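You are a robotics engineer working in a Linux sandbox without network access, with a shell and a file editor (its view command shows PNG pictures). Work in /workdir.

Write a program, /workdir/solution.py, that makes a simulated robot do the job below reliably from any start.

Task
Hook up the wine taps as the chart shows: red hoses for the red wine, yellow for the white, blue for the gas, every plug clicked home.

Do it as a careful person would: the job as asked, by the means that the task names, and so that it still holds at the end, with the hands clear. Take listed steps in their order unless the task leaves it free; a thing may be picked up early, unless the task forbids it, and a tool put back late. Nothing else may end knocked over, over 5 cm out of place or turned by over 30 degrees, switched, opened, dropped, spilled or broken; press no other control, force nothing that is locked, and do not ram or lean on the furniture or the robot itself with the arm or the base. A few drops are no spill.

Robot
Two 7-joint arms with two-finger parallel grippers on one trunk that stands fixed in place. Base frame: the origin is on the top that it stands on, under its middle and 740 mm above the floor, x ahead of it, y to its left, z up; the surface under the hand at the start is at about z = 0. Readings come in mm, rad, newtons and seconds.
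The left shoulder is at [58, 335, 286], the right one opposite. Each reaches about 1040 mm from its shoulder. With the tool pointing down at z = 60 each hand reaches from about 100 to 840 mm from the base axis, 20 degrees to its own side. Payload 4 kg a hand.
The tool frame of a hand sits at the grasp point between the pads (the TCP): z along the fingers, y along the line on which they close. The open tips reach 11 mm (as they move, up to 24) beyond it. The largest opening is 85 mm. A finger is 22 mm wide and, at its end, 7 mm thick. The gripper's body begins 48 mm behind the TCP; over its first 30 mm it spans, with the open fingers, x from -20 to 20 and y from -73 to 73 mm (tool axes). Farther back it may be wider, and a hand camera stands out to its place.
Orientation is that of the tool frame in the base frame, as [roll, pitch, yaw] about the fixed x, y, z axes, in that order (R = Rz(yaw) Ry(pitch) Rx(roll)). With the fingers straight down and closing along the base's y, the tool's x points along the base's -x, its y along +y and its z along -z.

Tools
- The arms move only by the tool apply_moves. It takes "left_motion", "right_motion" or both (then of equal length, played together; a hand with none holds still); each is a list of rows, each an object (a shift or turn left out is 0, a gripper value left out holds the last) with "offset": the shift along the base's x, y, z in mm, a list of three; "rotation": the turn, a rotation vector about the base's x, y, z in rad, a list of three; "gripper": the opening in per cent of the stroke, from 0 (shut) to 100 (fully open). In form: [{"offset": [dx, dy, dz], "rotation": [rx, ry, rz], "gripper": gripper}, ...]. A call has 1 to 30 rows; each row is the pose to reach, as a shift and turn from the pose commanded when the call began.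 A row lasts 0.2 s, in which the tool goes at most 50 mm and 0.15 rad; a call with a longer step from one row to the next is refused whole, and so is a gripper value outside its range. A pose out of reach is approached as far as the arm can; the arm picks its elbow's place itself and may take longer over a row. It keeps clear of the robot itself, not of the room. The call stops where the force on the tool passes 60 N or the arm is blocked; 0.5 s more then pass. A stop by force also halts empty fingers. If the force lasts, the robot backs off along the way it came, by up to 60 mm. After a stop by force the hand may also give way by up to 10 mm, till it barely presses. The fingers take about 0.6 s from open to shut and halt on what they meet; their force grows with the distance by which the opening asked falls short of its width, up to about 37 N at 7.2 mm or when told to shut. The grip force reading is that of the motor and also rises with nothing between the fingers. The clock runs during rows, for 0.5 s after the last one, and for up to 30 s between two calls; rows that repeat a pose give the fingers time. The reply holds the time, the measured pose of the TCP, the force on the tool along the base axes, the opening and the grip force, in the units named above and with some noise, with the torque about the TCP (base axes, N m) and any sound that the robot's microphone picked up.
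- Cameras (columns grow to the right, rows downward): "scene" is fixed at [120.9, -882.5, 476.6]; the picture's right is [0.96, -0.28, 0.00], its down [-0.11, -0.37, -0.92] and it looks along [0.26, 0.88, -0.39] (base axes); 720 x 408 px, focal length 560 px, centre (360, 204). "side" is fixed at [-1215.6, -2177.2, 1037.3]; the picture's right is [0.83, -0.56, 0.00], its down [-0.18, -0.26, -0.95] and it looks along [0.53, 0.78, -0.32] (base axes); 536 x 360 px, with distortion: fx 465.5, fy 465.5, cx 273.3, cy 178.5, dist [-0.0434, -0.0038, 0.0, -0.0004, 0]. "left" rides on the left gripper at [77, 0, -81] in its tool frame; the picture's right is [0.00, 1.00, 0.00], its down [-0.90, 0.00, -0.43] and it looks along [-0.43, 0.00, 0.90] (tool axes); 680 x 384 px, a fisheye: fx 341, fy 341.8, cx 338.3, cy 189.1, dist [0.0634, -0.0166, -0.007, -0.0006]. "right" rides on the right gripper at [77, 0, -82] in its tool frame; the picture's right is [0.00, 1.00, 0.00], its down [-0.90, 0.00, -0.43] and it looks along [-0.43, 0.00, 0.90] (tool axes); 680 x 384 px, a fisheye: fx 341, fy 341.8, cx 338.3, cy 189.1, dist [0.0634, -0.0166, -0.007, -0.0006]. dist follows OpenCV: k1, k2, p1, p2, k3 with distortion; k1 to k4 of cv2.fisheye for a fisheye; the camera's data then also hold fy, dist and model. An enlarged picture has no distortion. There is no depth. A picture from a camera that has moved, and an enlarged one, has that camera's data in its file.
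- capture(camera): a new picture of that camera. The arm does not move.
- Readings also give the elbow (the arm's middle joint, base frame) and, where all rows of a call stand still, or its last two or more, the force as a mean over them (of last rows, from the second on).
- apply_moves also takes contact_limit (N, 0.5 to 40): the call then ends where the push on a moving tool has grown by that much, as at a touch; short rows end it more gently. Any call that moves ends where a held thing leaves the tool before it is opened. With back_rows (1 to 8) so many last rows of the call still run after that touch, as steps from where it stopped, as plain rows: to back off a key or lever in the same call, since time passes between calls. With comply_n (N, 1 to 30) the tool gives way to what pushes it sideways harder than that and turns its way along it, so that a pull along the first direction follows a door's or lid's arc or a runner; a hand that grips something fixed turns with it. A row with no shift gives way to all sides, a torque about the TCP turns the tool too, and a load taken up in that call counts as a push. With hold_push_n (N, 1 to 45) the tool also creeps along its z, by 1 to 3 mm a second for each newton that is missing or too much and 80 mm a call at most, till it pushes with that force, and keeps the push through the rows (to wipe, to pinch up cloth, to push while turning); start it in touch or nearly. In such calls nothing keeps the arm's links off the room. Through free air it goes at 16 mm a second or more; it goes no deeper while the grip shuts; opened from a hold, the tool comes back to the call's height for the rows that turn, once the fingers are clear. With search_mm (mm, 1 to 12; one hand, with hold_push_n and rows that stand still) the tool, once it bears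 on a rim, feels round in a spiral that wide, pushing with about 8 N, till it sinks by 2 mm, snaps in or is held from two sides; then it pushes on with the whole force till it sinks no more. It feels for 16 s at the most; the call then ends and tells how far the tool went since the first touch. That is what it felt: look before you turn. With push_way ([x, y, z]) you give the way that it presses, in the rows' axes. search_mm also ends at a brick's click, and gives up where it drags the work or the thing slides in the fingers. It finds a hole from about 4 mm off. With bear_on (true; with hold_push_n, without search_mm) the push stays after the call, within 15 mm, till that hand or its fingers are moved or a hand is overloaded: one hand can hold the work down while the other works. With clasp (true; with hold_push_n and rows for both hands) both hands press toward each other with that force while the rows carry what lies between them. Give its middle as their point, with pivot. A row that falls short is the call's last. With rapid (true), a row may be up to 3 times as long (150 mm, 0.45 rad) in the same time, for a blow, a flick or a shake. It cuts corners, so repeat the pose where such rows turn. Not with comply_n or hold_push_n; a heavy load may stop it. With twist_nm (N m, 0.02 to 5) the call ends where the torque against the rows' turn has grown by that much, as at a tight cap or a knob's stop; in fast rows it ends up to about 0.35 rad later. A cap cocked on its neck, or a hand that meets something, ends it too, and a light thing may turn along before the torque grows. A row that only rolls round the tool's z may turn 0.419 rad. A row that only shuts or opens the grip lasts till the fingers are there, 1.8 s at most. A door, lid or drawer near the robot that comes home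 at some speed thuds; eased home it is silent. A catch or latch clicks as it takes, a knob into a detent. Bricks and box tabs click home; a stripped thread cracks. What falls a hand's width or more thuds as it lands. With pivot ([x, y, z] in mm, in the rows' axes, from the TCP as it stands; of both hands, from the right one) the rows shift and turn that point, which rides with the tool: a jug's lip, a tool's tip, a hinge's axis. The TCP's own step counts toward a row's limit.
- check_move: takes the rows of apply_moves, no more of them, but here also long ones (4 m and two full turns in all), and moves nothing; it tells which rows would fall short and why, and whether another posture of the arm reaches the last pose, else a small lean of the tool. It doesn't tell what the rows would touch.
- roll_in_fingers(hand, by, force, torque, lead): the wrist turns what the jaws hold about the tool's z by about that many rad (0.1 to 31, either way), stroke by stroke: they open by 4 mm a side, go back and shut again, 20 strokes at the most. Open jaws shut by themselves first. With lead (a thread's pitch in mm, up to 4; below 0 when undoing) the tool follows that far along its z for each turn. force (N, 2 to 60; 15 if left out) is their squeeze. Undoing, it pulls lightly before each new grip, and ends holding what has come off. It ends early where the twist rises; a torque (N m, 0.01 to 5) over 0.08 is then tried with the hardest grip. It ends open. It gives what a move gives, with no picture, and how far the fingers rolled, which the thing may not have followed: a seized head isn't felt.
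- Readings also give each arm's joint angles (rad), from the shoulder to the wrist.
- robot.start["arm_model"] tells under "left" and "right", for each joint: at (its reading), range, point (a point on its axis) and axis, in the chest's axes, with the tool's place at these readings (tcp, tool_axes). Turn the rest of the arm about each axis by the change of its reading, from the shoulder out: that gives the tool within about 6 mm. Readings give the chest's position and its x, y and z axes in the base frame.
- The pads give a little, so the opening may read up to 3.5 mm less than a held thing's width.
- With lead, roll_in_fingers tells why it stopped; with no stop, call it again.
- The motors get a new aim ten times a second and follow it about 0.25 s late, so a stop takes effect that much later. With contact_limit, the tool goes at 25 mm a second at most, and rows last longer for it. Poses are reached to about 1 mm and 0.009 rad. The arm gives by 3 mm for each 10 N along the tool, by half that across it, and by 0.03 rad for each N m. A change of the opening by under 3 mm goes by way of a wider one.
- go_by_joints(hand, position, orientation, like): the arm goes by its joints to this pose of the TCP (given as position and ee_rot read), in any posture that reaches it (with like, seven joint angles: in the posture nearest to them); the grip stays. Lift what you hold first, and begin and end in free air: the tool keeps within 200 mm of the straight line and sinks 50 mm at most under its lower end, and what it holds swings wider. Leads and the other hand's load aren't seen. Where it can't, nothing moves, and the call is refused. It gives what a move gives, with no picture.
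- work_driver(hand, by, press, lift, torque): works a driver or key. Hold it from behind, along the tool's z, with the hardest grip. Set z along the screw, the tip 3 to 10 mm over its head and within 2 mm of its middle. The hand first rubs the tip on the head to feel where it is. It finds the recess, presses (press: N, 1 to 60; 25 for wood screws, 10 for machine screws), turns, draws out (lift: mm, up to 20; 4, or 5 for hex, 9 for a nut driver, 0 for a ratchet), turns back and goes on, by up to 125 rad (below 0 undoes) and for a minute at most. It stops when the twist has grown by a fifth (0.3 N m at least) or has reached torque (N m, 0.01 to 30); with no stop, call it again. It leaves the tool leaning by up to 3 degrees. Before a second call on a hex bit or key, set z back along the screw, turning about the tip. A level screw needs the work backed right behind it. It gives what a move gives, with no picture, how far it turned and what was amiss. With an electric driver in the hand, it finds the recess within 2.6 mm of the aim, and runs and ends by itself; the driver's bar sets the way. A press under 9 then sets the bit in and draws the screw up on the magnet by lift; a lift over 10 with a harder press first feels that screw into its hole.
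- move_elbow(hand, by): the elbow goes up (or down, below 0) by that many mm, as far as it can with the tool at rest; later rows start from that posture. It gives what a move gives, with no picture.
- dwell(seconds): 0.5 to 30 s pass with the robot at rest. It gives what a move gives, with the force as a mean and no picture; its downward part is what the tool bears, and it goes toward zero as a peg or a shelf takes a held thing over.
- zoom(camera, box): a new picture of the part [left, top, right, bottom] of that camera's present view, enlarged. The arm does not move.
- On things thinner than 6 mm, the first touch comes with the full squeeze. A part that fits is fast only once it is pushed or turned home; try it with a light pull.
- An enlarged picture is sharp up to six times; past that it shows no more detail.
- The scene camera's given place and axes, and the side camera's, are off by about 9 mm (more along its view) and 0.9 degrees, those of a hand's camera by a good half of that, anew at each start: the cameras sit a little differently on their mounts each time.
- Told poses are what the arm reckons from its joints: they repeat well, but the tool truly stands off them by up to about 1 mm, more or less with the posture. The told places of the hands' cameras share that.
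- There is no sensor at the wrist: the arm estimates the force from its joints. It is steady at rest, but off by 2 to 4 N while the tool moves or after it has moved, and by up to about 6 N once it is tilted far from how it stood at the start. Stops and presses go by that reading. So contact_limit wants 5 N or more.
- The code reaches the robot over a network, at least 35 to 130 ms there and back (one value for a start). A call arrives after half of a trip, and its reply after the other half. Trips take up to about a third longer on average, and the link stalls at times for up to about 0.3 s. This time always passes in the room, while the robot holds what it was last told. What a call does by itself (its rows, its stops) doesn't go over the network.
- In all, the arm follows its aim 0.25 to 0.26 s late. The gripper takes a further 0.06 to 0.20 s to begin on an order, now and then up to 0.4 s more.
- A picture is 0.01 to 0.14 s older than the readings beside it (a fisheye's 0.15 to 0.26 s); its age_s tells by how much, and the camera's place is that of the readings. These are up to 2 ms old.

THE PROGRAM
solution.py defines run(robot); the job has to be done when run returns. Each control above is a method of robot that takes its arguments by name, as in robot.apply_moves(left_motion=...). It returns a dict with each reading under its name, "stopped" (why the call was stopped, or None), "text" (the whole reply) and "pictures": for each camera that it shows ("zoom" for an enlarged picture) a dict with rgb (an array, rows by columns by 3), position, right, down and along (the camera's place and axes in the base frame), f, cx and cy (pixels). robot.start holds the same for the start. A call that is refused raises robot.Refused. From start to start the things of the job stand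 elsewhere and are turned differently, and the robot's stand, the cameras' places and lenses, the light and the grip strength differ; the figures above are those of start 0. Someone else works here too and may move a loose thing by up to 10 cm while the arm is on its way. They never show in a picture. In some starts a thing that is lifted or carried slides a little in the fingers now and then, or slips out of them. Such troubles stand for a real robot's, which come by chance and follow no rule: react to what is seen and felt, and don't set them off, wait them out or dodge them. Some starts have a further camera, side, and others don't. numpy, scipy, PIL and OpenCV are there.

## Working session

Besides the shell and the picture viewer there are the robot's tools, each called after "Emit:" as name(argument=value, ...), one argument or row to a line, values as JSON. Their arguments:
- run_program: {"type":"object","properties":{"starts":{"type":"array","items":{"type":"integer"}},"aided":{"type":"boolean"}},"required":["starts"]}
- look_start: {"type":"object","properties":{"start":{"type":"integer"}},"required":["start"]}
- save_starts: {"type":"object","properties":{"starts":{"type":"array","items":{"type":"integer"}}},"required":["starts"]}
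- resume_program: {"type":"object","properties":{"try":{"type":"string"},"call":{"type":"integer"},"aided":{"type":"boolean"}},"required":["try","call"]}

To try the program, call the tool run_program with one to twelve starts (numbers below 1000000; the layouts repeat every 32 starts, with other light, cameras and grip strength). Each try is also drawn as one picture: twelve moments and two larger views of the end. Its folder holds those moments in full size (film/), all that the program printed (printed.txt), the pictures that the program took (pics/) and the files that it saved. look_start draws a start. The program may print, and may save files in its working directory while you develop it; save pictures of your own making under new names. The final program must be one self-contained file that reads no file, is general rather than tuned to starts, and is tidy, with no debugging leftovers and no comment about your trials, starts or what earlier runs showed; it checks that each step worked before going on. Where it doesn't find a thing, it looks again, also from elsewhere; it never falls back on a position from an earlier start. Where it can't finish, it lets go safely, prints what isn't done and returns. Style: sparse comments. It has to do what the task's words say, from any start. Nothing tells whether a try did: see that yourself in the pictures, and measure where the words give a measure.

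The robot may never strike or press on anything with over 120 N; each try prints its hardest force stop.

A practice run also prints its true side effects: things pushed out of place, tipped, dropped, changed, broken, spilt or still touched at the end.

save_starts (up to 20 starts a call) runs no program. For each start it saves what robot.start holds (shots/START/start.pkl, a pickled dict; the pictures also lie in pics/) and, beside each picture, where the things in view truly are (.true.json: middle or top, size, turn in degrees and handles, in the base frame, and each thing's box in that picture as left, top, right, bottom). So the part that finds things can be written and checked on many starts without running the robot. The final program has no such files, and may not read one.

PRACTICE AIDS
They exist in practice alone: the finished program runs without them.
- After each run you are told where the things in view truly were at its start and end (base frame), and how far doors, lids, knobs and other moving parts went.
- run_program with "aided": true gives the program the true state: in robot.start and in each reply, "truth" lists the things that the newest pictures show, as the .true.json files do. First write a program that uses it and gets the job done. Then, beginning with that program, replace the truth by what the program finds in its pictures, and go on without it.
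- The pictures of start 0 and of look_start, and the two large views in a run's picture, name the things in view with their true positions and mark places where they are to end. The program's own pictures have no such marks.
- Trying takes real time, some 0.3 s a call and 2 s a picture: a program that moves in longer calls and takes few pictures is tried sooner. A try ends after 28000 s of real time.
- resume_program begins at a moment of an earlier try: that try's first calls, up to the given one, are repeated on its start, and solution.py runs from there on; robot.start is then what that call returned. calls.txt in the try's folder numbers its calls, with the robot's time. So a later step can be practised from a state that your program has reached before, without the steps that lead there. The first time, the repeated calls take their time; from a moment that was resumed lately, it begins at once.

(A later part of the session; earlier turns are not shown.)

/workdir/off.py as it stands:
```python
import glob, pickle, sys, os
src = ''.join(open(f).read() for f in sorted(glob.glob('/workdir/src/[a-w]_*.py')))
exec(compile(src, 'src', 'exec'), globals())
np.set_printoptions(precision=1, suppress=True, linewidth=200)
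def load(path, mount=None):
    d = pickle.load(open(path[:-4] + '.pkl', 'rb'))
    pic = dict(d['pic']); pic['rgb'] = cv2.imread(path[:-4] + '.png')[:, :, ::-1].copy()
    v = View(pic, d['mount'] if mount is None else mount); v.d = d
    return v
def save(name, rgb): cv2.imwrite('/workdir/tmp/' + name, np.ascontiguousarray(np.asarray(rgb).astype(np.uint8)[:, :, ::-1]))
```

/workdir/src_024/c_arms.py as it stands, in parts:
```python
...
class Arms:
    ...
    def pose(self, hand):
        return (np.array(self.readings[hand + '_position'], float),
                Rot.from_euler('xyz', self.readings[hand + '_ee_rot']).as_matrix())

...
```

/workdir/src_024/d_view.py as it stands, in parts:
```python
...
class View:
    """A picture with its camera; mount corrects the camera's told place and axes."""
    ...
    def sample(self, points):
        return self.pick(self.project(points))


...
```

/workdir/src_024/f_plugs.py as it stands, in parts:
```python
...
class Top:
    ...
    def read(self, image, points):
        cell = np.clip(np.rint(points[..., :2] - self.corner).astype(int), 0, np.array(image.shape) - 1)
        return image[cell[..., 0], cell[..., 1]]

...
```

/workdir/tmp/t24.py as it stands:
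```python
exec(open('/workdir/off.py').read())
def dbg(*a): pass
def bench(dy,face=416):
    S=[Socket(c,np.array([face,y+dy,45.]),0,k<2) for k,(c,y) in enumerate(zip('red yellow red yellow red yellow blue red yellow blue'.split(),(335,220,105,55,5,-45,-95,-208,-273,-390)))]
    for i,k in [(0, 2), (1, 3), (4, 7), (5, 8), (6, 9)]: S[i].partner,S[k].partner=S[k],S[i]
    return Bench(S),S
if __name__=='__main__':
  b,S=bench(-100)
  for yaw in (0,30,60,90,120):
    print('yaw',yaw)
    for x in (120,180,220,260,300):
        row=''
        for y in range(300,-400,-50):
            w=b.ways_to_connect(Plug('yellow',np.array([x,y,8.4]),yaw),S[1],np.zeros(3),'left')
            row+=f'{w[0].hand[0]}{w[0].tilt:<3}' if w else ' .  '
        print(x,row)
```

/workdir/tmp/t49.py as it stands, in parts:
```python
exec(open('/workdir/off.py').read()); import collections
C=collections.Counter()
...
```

View /workdir/runs/026_start3097/film.png

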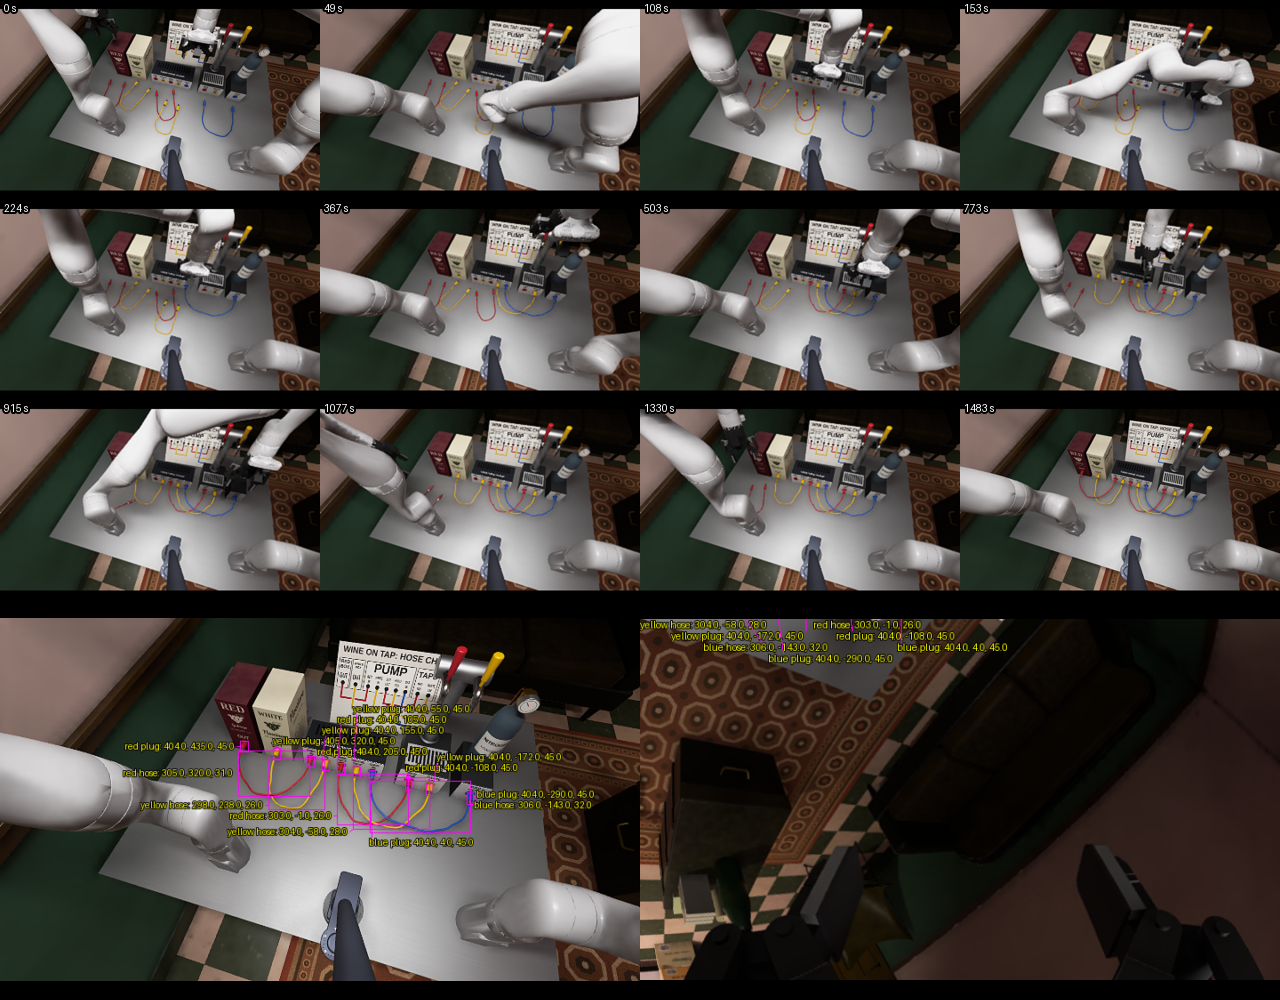

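```bash
cd /workdir; cat > tmp/t50.py <<'EOF'
exec(open('/workdir/off.py').read()); import json
run=sys.argv[1]; n0=int(sys.argv[2]); ims=[]
for f in sorted(glob.glob(f'/workdir/runs/{run}/pics/*.json')):
    n=int(os.path.basename(f).split('_')[0]); d=json.load(open(f))
    if n<n0 or 'zoom' in f or not os.path.exists(f[:-5]+'.png'): continue
    if d['position'][1]<180 or d['along'][0]>-0.0 and d['along'][0]>0.3: continue
    d['rgb']=cv2.imread(f[:-5]+'.png')[:,:,::-1].copy(); v=View(d,np.zeros(6))
    x,y=np.meshgrid(np.arange(440,100,-1.),np.arange(580,200,-1.),indexing='ij'); P=np.dstack([x,y,np.full_like(y,8.5)])
    im=np.ascontiguousarray(v.sample(P)); cv2.putText(im,str(n),(5,330),0,.7,(255,255,255),2); ims.append(im)
print(len(ims))
while len(ims)%5: ims.append(ims[0]*0)
save('m.png',np.vstack([np.hstack(ims[i:i+5]) for i in range(0,len(ims),5)]))
EOF
python3 tmp/t50.py 026_start3097 400; grep -E "SHIFT|CONNECT|way " runs/022_start153/log.txt | tail -14 | cut -c1-130; cat tmp/t34.py | head -30
```

```text
12
  [326] CONNECT yellow [335.1 234.4   8.4] 3 [0. 0. 0.]
  [327] way right 15 0 0 0.05
  [358] CONNECT yellow [371.3 319.7   8.4] 1 [0. 0. 0.]
  [360] way right 30 0 0 0.09
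  [399] SHIFT red [337.3 400.1   8.4] [154.3 426.8   8.4] [-8.9  8.6  2. ]
  [402] way left 30 0 0 1.92
  [425] SHIFT red [326.5 501.2   8.4] None [ 24.  -35.9   2. ]
  [428] way left 0 0 0 0.5
  [456] SHIFT red [348.1 465.7   8.4] [319.7 467.9   8.4] [-60.  -11.7   2. ]
  [459] way left -10 0 0 1.23
  [480] CONNECT red [314.7 393.9   8.4] 2 [0. 0. 0.]
  [484] way right 20 0 0 0.56
  [519] CONNECT red [302.4 413.8   8.4] 0 [0. 0. 0.]
  [521] way right 30 30 0 1.43
exec(open('/workdir/tmp/t24.py').read().split("if __name__")[0])
for face in (416,365):
 for dy in (-115,0,115):
  for k in (0,1):
    row=''
    for yaw in (-10,-7,-4,0,4,7,10):
        b,S=bench(dy,face); S[k].yaw=yaw
        if abs(yaw)>0: S[k].centre[0]-=8
        for s in S[2:]: s.filled=True
        w=b.ways_to_connect(Plug(S[k].colour,np.array([face-80,min(200,S[k].centre[1]-30),8.4]),10),S[k],np.zeros(3),'left')
        row+=f'{w[0].hand[0]}{w[0].tilt:<3}{w[0].roll:<4}' if w else ' .      '
    print(face,dy,k,row)
```

View /workdir/tmp/m.png

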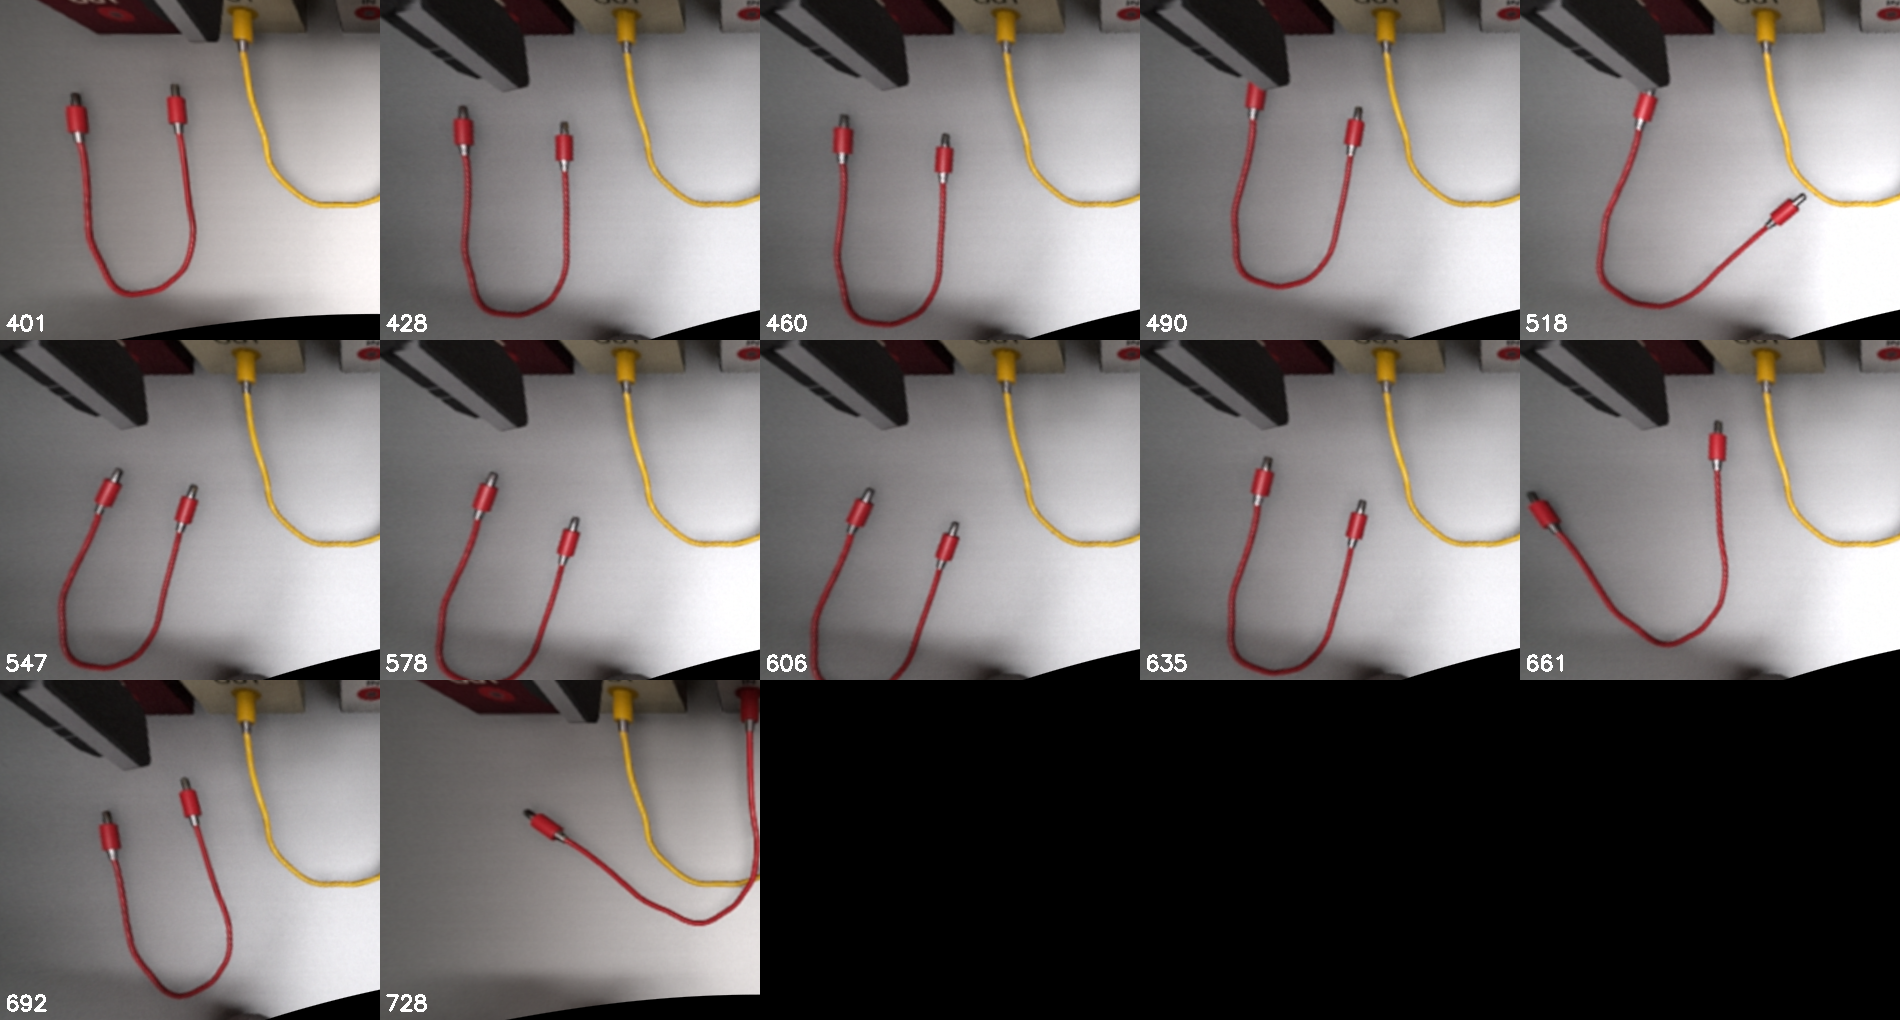

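```bash
cd /workdir && md5sum solution.py final_024.py && wc -l solution.py && python3 -c "import ast;ast.parse(open('solution.py').read());print('ok')" && grep -n "open(\|pickle\|imwrite\|dbg\|truth" solution.py | head; grep -n "#" solution.py | head -60; ls
```

```text
48612bae3c1bb577f50e5da7df5f98b7  solution.py
48612bae3c1bb577f50e5da7df5f98b7  final_024.py
1494 solution.py
ok
13:# Lengths are in mm, headings and tilts in degrees.
20:NOSE, TAIL, SEATED = 26.5, 23.5, 13.5  # from the middle of a plug's body to its tip, its hose, its ring
21:ROOM_LEFT = 485.0  # free room to the left of the pump's first socket
23:HOPELESS = 45.0  # cost of a traced line that is no hose
30:FREE = 24  # crowding, in square mm, that still lets the fingers down
77:# ---------------------------------------------------------------- geometry and reach
179:# ---------------------------------------------------------------- arms
295:# ---------------------------------------------------------------- pictures
367:# ---------------------------------------------------------------- sockets and chart
467:# ---------------------------------------------------------------- plugs and hoses
737:# ---------------------------------------------------------------- planning
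1082:# ---------------------------------------------------------------- the job
1087:        self.bench = Bench([Socket('', np.array([370.0, 0, SOCKET_Z]))])  # keeps the hands back till sockets are found
1395:        # The push makes the wrist give and the plug's nose dip, so the nose starts a little high.
__pycache__
cam.py
exp1.py
exp2.py
exp3.py
exp4.py
final_024.py
kin.py
lib0.py
mk.sh
mkfinal.sh
mkres.sh
off.py
pics
rings.py
runs
shots
solution.py
src
src_011
src_012
src_015
src_017
src_018
src_019
src_022
src_023
src_024
start0
tmp
```

```bash
cd /workdir && sed -n 1,76p solution.py && grep -n '"""' solution.py | cut -c1-170 | sed -n 1,140p && grep -n "print(" solution.py && tail -60 solution.py
```

```text
"""Hook up the wine taps: read the chart, then pick up each plug and click it into its socket."""
import functools
import itertools
from dataclasses import dataclass, replace

import cv2
import numpy as np
from scipy import ndimage
from scipy.optimize import least_squares
from scipy.spatial import KDTree
from scipy.spatial.transform import Rotation as Rot

# Lengths are in mm, headings and tilts in degrees.
COLOURS = ('red', 'yellow', 'blue')
SIDE = {'left': 1, 'right': -1}
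UP = np.array([0.0, 0.0, 1.0])

SOCKET_Z, RING_R = 45.0, 13.5
BODY_R, BODY_HALF, CHAMFER = 8.4, 13.0, 0.7
NOSE, TAIL, SEATED = 26.5, 23.5, 13.5  # from the middle of a plug's body to its tip, its hose, its ring
ROOM_LEFT = 485.0  # free room to the left of the pump's first socket
SOCKETS = {'red': 4, 'yellow': 4, 'blue': 2}
HOPELESS = 45.0  # cost of a traced line that is no hose
HOSE_LENGTH = {'red': 370.0, 'yellow': 370.0, 'blue': 410.0}

SHOULDER = np.array([60.0, 330.0, 285.7])
UPPER_ARM, FOREARM, WRIST = 420.8, 314.3, 309.5
FINGER_HALF, FINGER_REACH, STROKE = 11.0, 23.5, 85.0
BODY_OPENING, HOSE_OPENING = 23.0, 17.0
FREE = 24  # crowding, in square mm, that still lets the fingers down


class Setback(Exception):
    """A step did not work out; the caller looks again and tries anew."""


@dataclass(eq=False)
class Socket:
    colour: str
    centre: np.ndarray
    yaw: float = 0.0
    on_box: bool = False
    partner: 'Socket' = None
    filled: bool = False

    @property
    def axis(self):
        return heading(self.yaw)

    def plug(self, out=0.0, pitch=0.0):
        """The plug as it sits in this socket, or so far out of it and pitched about its tip."""
        tip = self.centre + (NOSE - SEATED - out) * self.axis
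        return Plug(self.colour, tip - NOSE * heading(self.yaw, pitch), self.yaw, pitch, socket=self)


@dataclass(eq=False)
class Plug:
    colour: str
    centre: np.ndarray
    yaw: float
    pitch: float = 0.0
    socket: Socket = None
    mate: 'Plug' = None
    hose: np.ndarray = None
    covered: np.ndarray = None
    doubtful: bool = False

    @property
    def axis(self):
        return heading(self.yaw, self.pitch)

    def at(self, along, across=0.0):
        return (self.centre + np.multiply.outer(along, self.axis)
                + np.multiply.outer(across, heading(self.yaw + 90)))


1:"""Hook up the wine taps: read the chart, then pick up each plug and click it into its socket."""
34:    """A step did not work out; the caller looks again and tries anew."""
51:        """The plug as it sits in this socket, or so far out of it and pitched about its tip."""
97:    """Fingers down, then swung forward by tilt and rolled about the heading."""
110:    """The poses after the first, filled in with short straight steps."""
128:    """Joint angles for a tool pose, with the elbow swivelled from straight up."""
144:    """How near a path takes the joints to their limits and the elbow to the wall: 0 is easy, infinite too near."""
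156:    """Poses on the straight way that keep a wide swing by the joints from bulging forward."""
168:    """Points on the outside of a hand, its camera and its wrist, in the tool frame."""
182:    """Moves to absolute poses and takes pictures with the hands' cameras."""
223:        """Go through the poses; returns why the hand did not get there, or None."""
243:        """Go to a pose and trim away what the readings say is left over."""
271:        """A picture of the hand's camera, or an enlargement span mm wide around a point."""
285:        """The hand's camera as it would stand at a tool pose; only its geometry holds."""
298:    """A picture with its camera; mount corrects the camera's told place and axes."""
359:    """Where each column of profiles drops most, to a fraction of a row, and how steeply."""
375:    """Empty sockets: coloured rings round a dark hole, sought at the sockets' height."""
394:    """Fit the ring's outer edge; returns the socket so found and the share of the edge that fits."""
420:    """Solve for the camera's mount and the sockets' places; with more trust the told mount is kept."""
446:    """The pairs of places that the chart's lines join, counted from the left, or None."""
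474:    """A picture laid flat on the table, a cell to the mm."""
504:        """Thick bodies of a colour with a bare nose ahead and a bare ferrule and hose behind."""
533:        """Follow the hose back from a plug: the cost and the line of the best way to each other plug, or to none."""
565:        """The places where another colour lies across a hose or its plugs."""
572:    """Points on all that a picture shows in a colour, each at the height at which the other pictures agree."""
587:    """Tell which of the plugs of one colour share a hose; a hidden plug is added where its hose must end."""
604:        """Loose hoses tend to lie in a narrow U."""
633:    """Whether the plug lies left of its mate once both point ahead and the hose is a plain U."""
650:    """Where the plug's colour ends, sought across the outline that its body should have."""
669:    """Fit the first so many of x, y, yaw, z and pitch; returns the plug and the share of its outline that fits."""
694:    """The plug's pose from two close pictures; it may lie on the table, tip forward or rest on something."""
711:    """How far to the side of a spot the nearest hose lies."""
722:    """How far a plug stands out of its socket, by its bare ferrule, or None if no plug shows there."""
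748:    """Pads on the plug's body, short of its front end and just clear of the table."""
765:    """How a plug sits in the hand."""
787:    """The sockets, what stands behind them and what lies before them."""
797:        """Find the loose plugs, which of them share a hose, and all that lies or hangs in the way."""
860:        """Where the carry ends; at a box, where neither plug nor hose hides the socket."""
865:        """The least strained ways among options of (cost, tilt, roll); path_for gives their poses."""
896:        """The points of all that lies round a plug, less itself and the start or the whole of its hose."""
907:        """From how far aside the fingers must come to push away hoses that hang over a plug; None if they can't."""
920:        """The plugs that may go in now, each with its socket."""
935:        """For each choice, the trouble that it and the best order of the other hoses will bring."""
949:        """A hose that goes in may cover another's plug, pen it in, or tangle with it if that lies on top."""
958:        """How far toward the robot the hose between a socket and its partner hangs."""
963:        """Whether a place lies inside the hose from the socket fence, and the socket to go to outside."""
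968:        """How many connected hoses a plug would drag along on its way from a place to a socket."""
972:        """Ways to take the plug by its body or its hose and lay it at least so far off, where it is easy to pick up."""
1005:        """The best places that the plug can be drawn to when held at a spot arc mm along its hose."""
1028:    """Steps and turns that a plug follows when held at a spot: pulls, and swings about its hose's bend."""
1045:    """How far a plug will spring back from a goal that bends its hose into a narrow U."""
1052:    """With one end in, a hose springs open; its other end may then come to lie under a hose that is in."""
1067:    """Whether the plug, its hose or its mate comes so near to any of the points."""
1073:    """How much of other things there is where the fingers come down, which widen toward the hand."""
1111:        """Lift the empty hand out from among the hoses; a taut one clings to a finger until it is given slack."""
1143:        """Take the empty hand to a pose high above the table."""
1155:        """Sight the sockets from many sides, which gives their places and the camera's true mount."""
1198:        """Three places across the table, each with a heading that spares the wrist; the nearest comes first."""
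1205:        """Look over the table; afresh counts the setbacks in a row and varies the places."""
1217:        """Look at every socket: which are empty, how the boxes stand, and which plugs stick out."""
1244:        """Whether the socket's ring shows round its hole; a box may have been moved, and is then placed anew."""
1259:        """Place a box's socket anew, and take its heading if the whole ring shows; returns whether it was seen."""
1273:        """What could be done next, with its cost: a plug to connect, coming from so far aside, or one to shift."""
1293:        """Connect the handiest plug, or else free one that cannot be picked up where it lies."""
1406:        """Feel for the hole and push till the plug clicks; if the feeling ends inside the hole, push on plainly."""
1423:        """Average away how far beside their sockets, as the cameras place them, the plugs go in."""
1431:        """Push home a plug that sticks out of its socket."""
1444:        """Do the next thing that is open; returns whether all plugs were seen to be home."""
1465:                print('Setback:', setback)
1475:                print('Setback:', setback)
1494:        print(job.report())
            lambda hand, tilt, _: self.bench.approach(hand, grasp_pose(plug, tilt)), options, self.active, 4))
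        self.arms.move(way.hand, *way.path[1:3], opening=BODY_OPENING)
        self.take(way.hand, way.path[3], BODY_OPENING)
        try:
            self.push_home(way.hand, Hold(way.path[3], plug), plug.socket)
        finally:
            self.arms.grip(way.hand, BODY_OPENING + 6)

    def advance(self, afresh):
        """Do the next thing that is open; returns whether all plugs were seen to be home."""
        self.prepare()
        if self.in_doubt or all(s.filled for s in self.sockets) or any('pop' in sound for sound in self.arms.heard):
            proud = [plug for plug in self.inspect() if self.tried(plug) < 3]
            if proud:
                self.press_in(proud[0])
            if proud or all(s.filled for s in self.sockets):
                return not proud
        self.overview(afresh)
        if not any('pop' in sound for sound in self.arms.heard):
            self.next_step()
        return False

    def work(self):
        setbacks = 0
        for _ in range(70):
            try:
                if self.advance(setbacks):
                    return
                setbacks = 0
            except Setback as setback:
                print('Setback:', setback)
                setbacks += 1
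                if setbacks > 10:
                    return

    def stand_clear(self):
        for _ in range(3):
            try:
                return self.park()
            except Setback as setback:
                print('Setback:', setback)

    def report(self):
        if not self.sockets:
            return 'Not done: the sockets were not found, and no hose is connected.'
        empty = [f'{s.colour} socket {k} from the left' for k, s in enumerate(self.sockets, 1) if not s.filled]
        if empty:
            return 'Not done: no plug is home in ' + ', '.join(empty) + '.'
        if self.unseen:
            return f'Done, but {len(self.unseen)} of the plugs were only heard, not seen, to be home.'
        return 'Done: every plug clicked home as the chart shows.'


def run(robot):
    job = Job(robot)
    try:
        job.work()
    finally:
        job.stand_clear()
        print(job.report())
```

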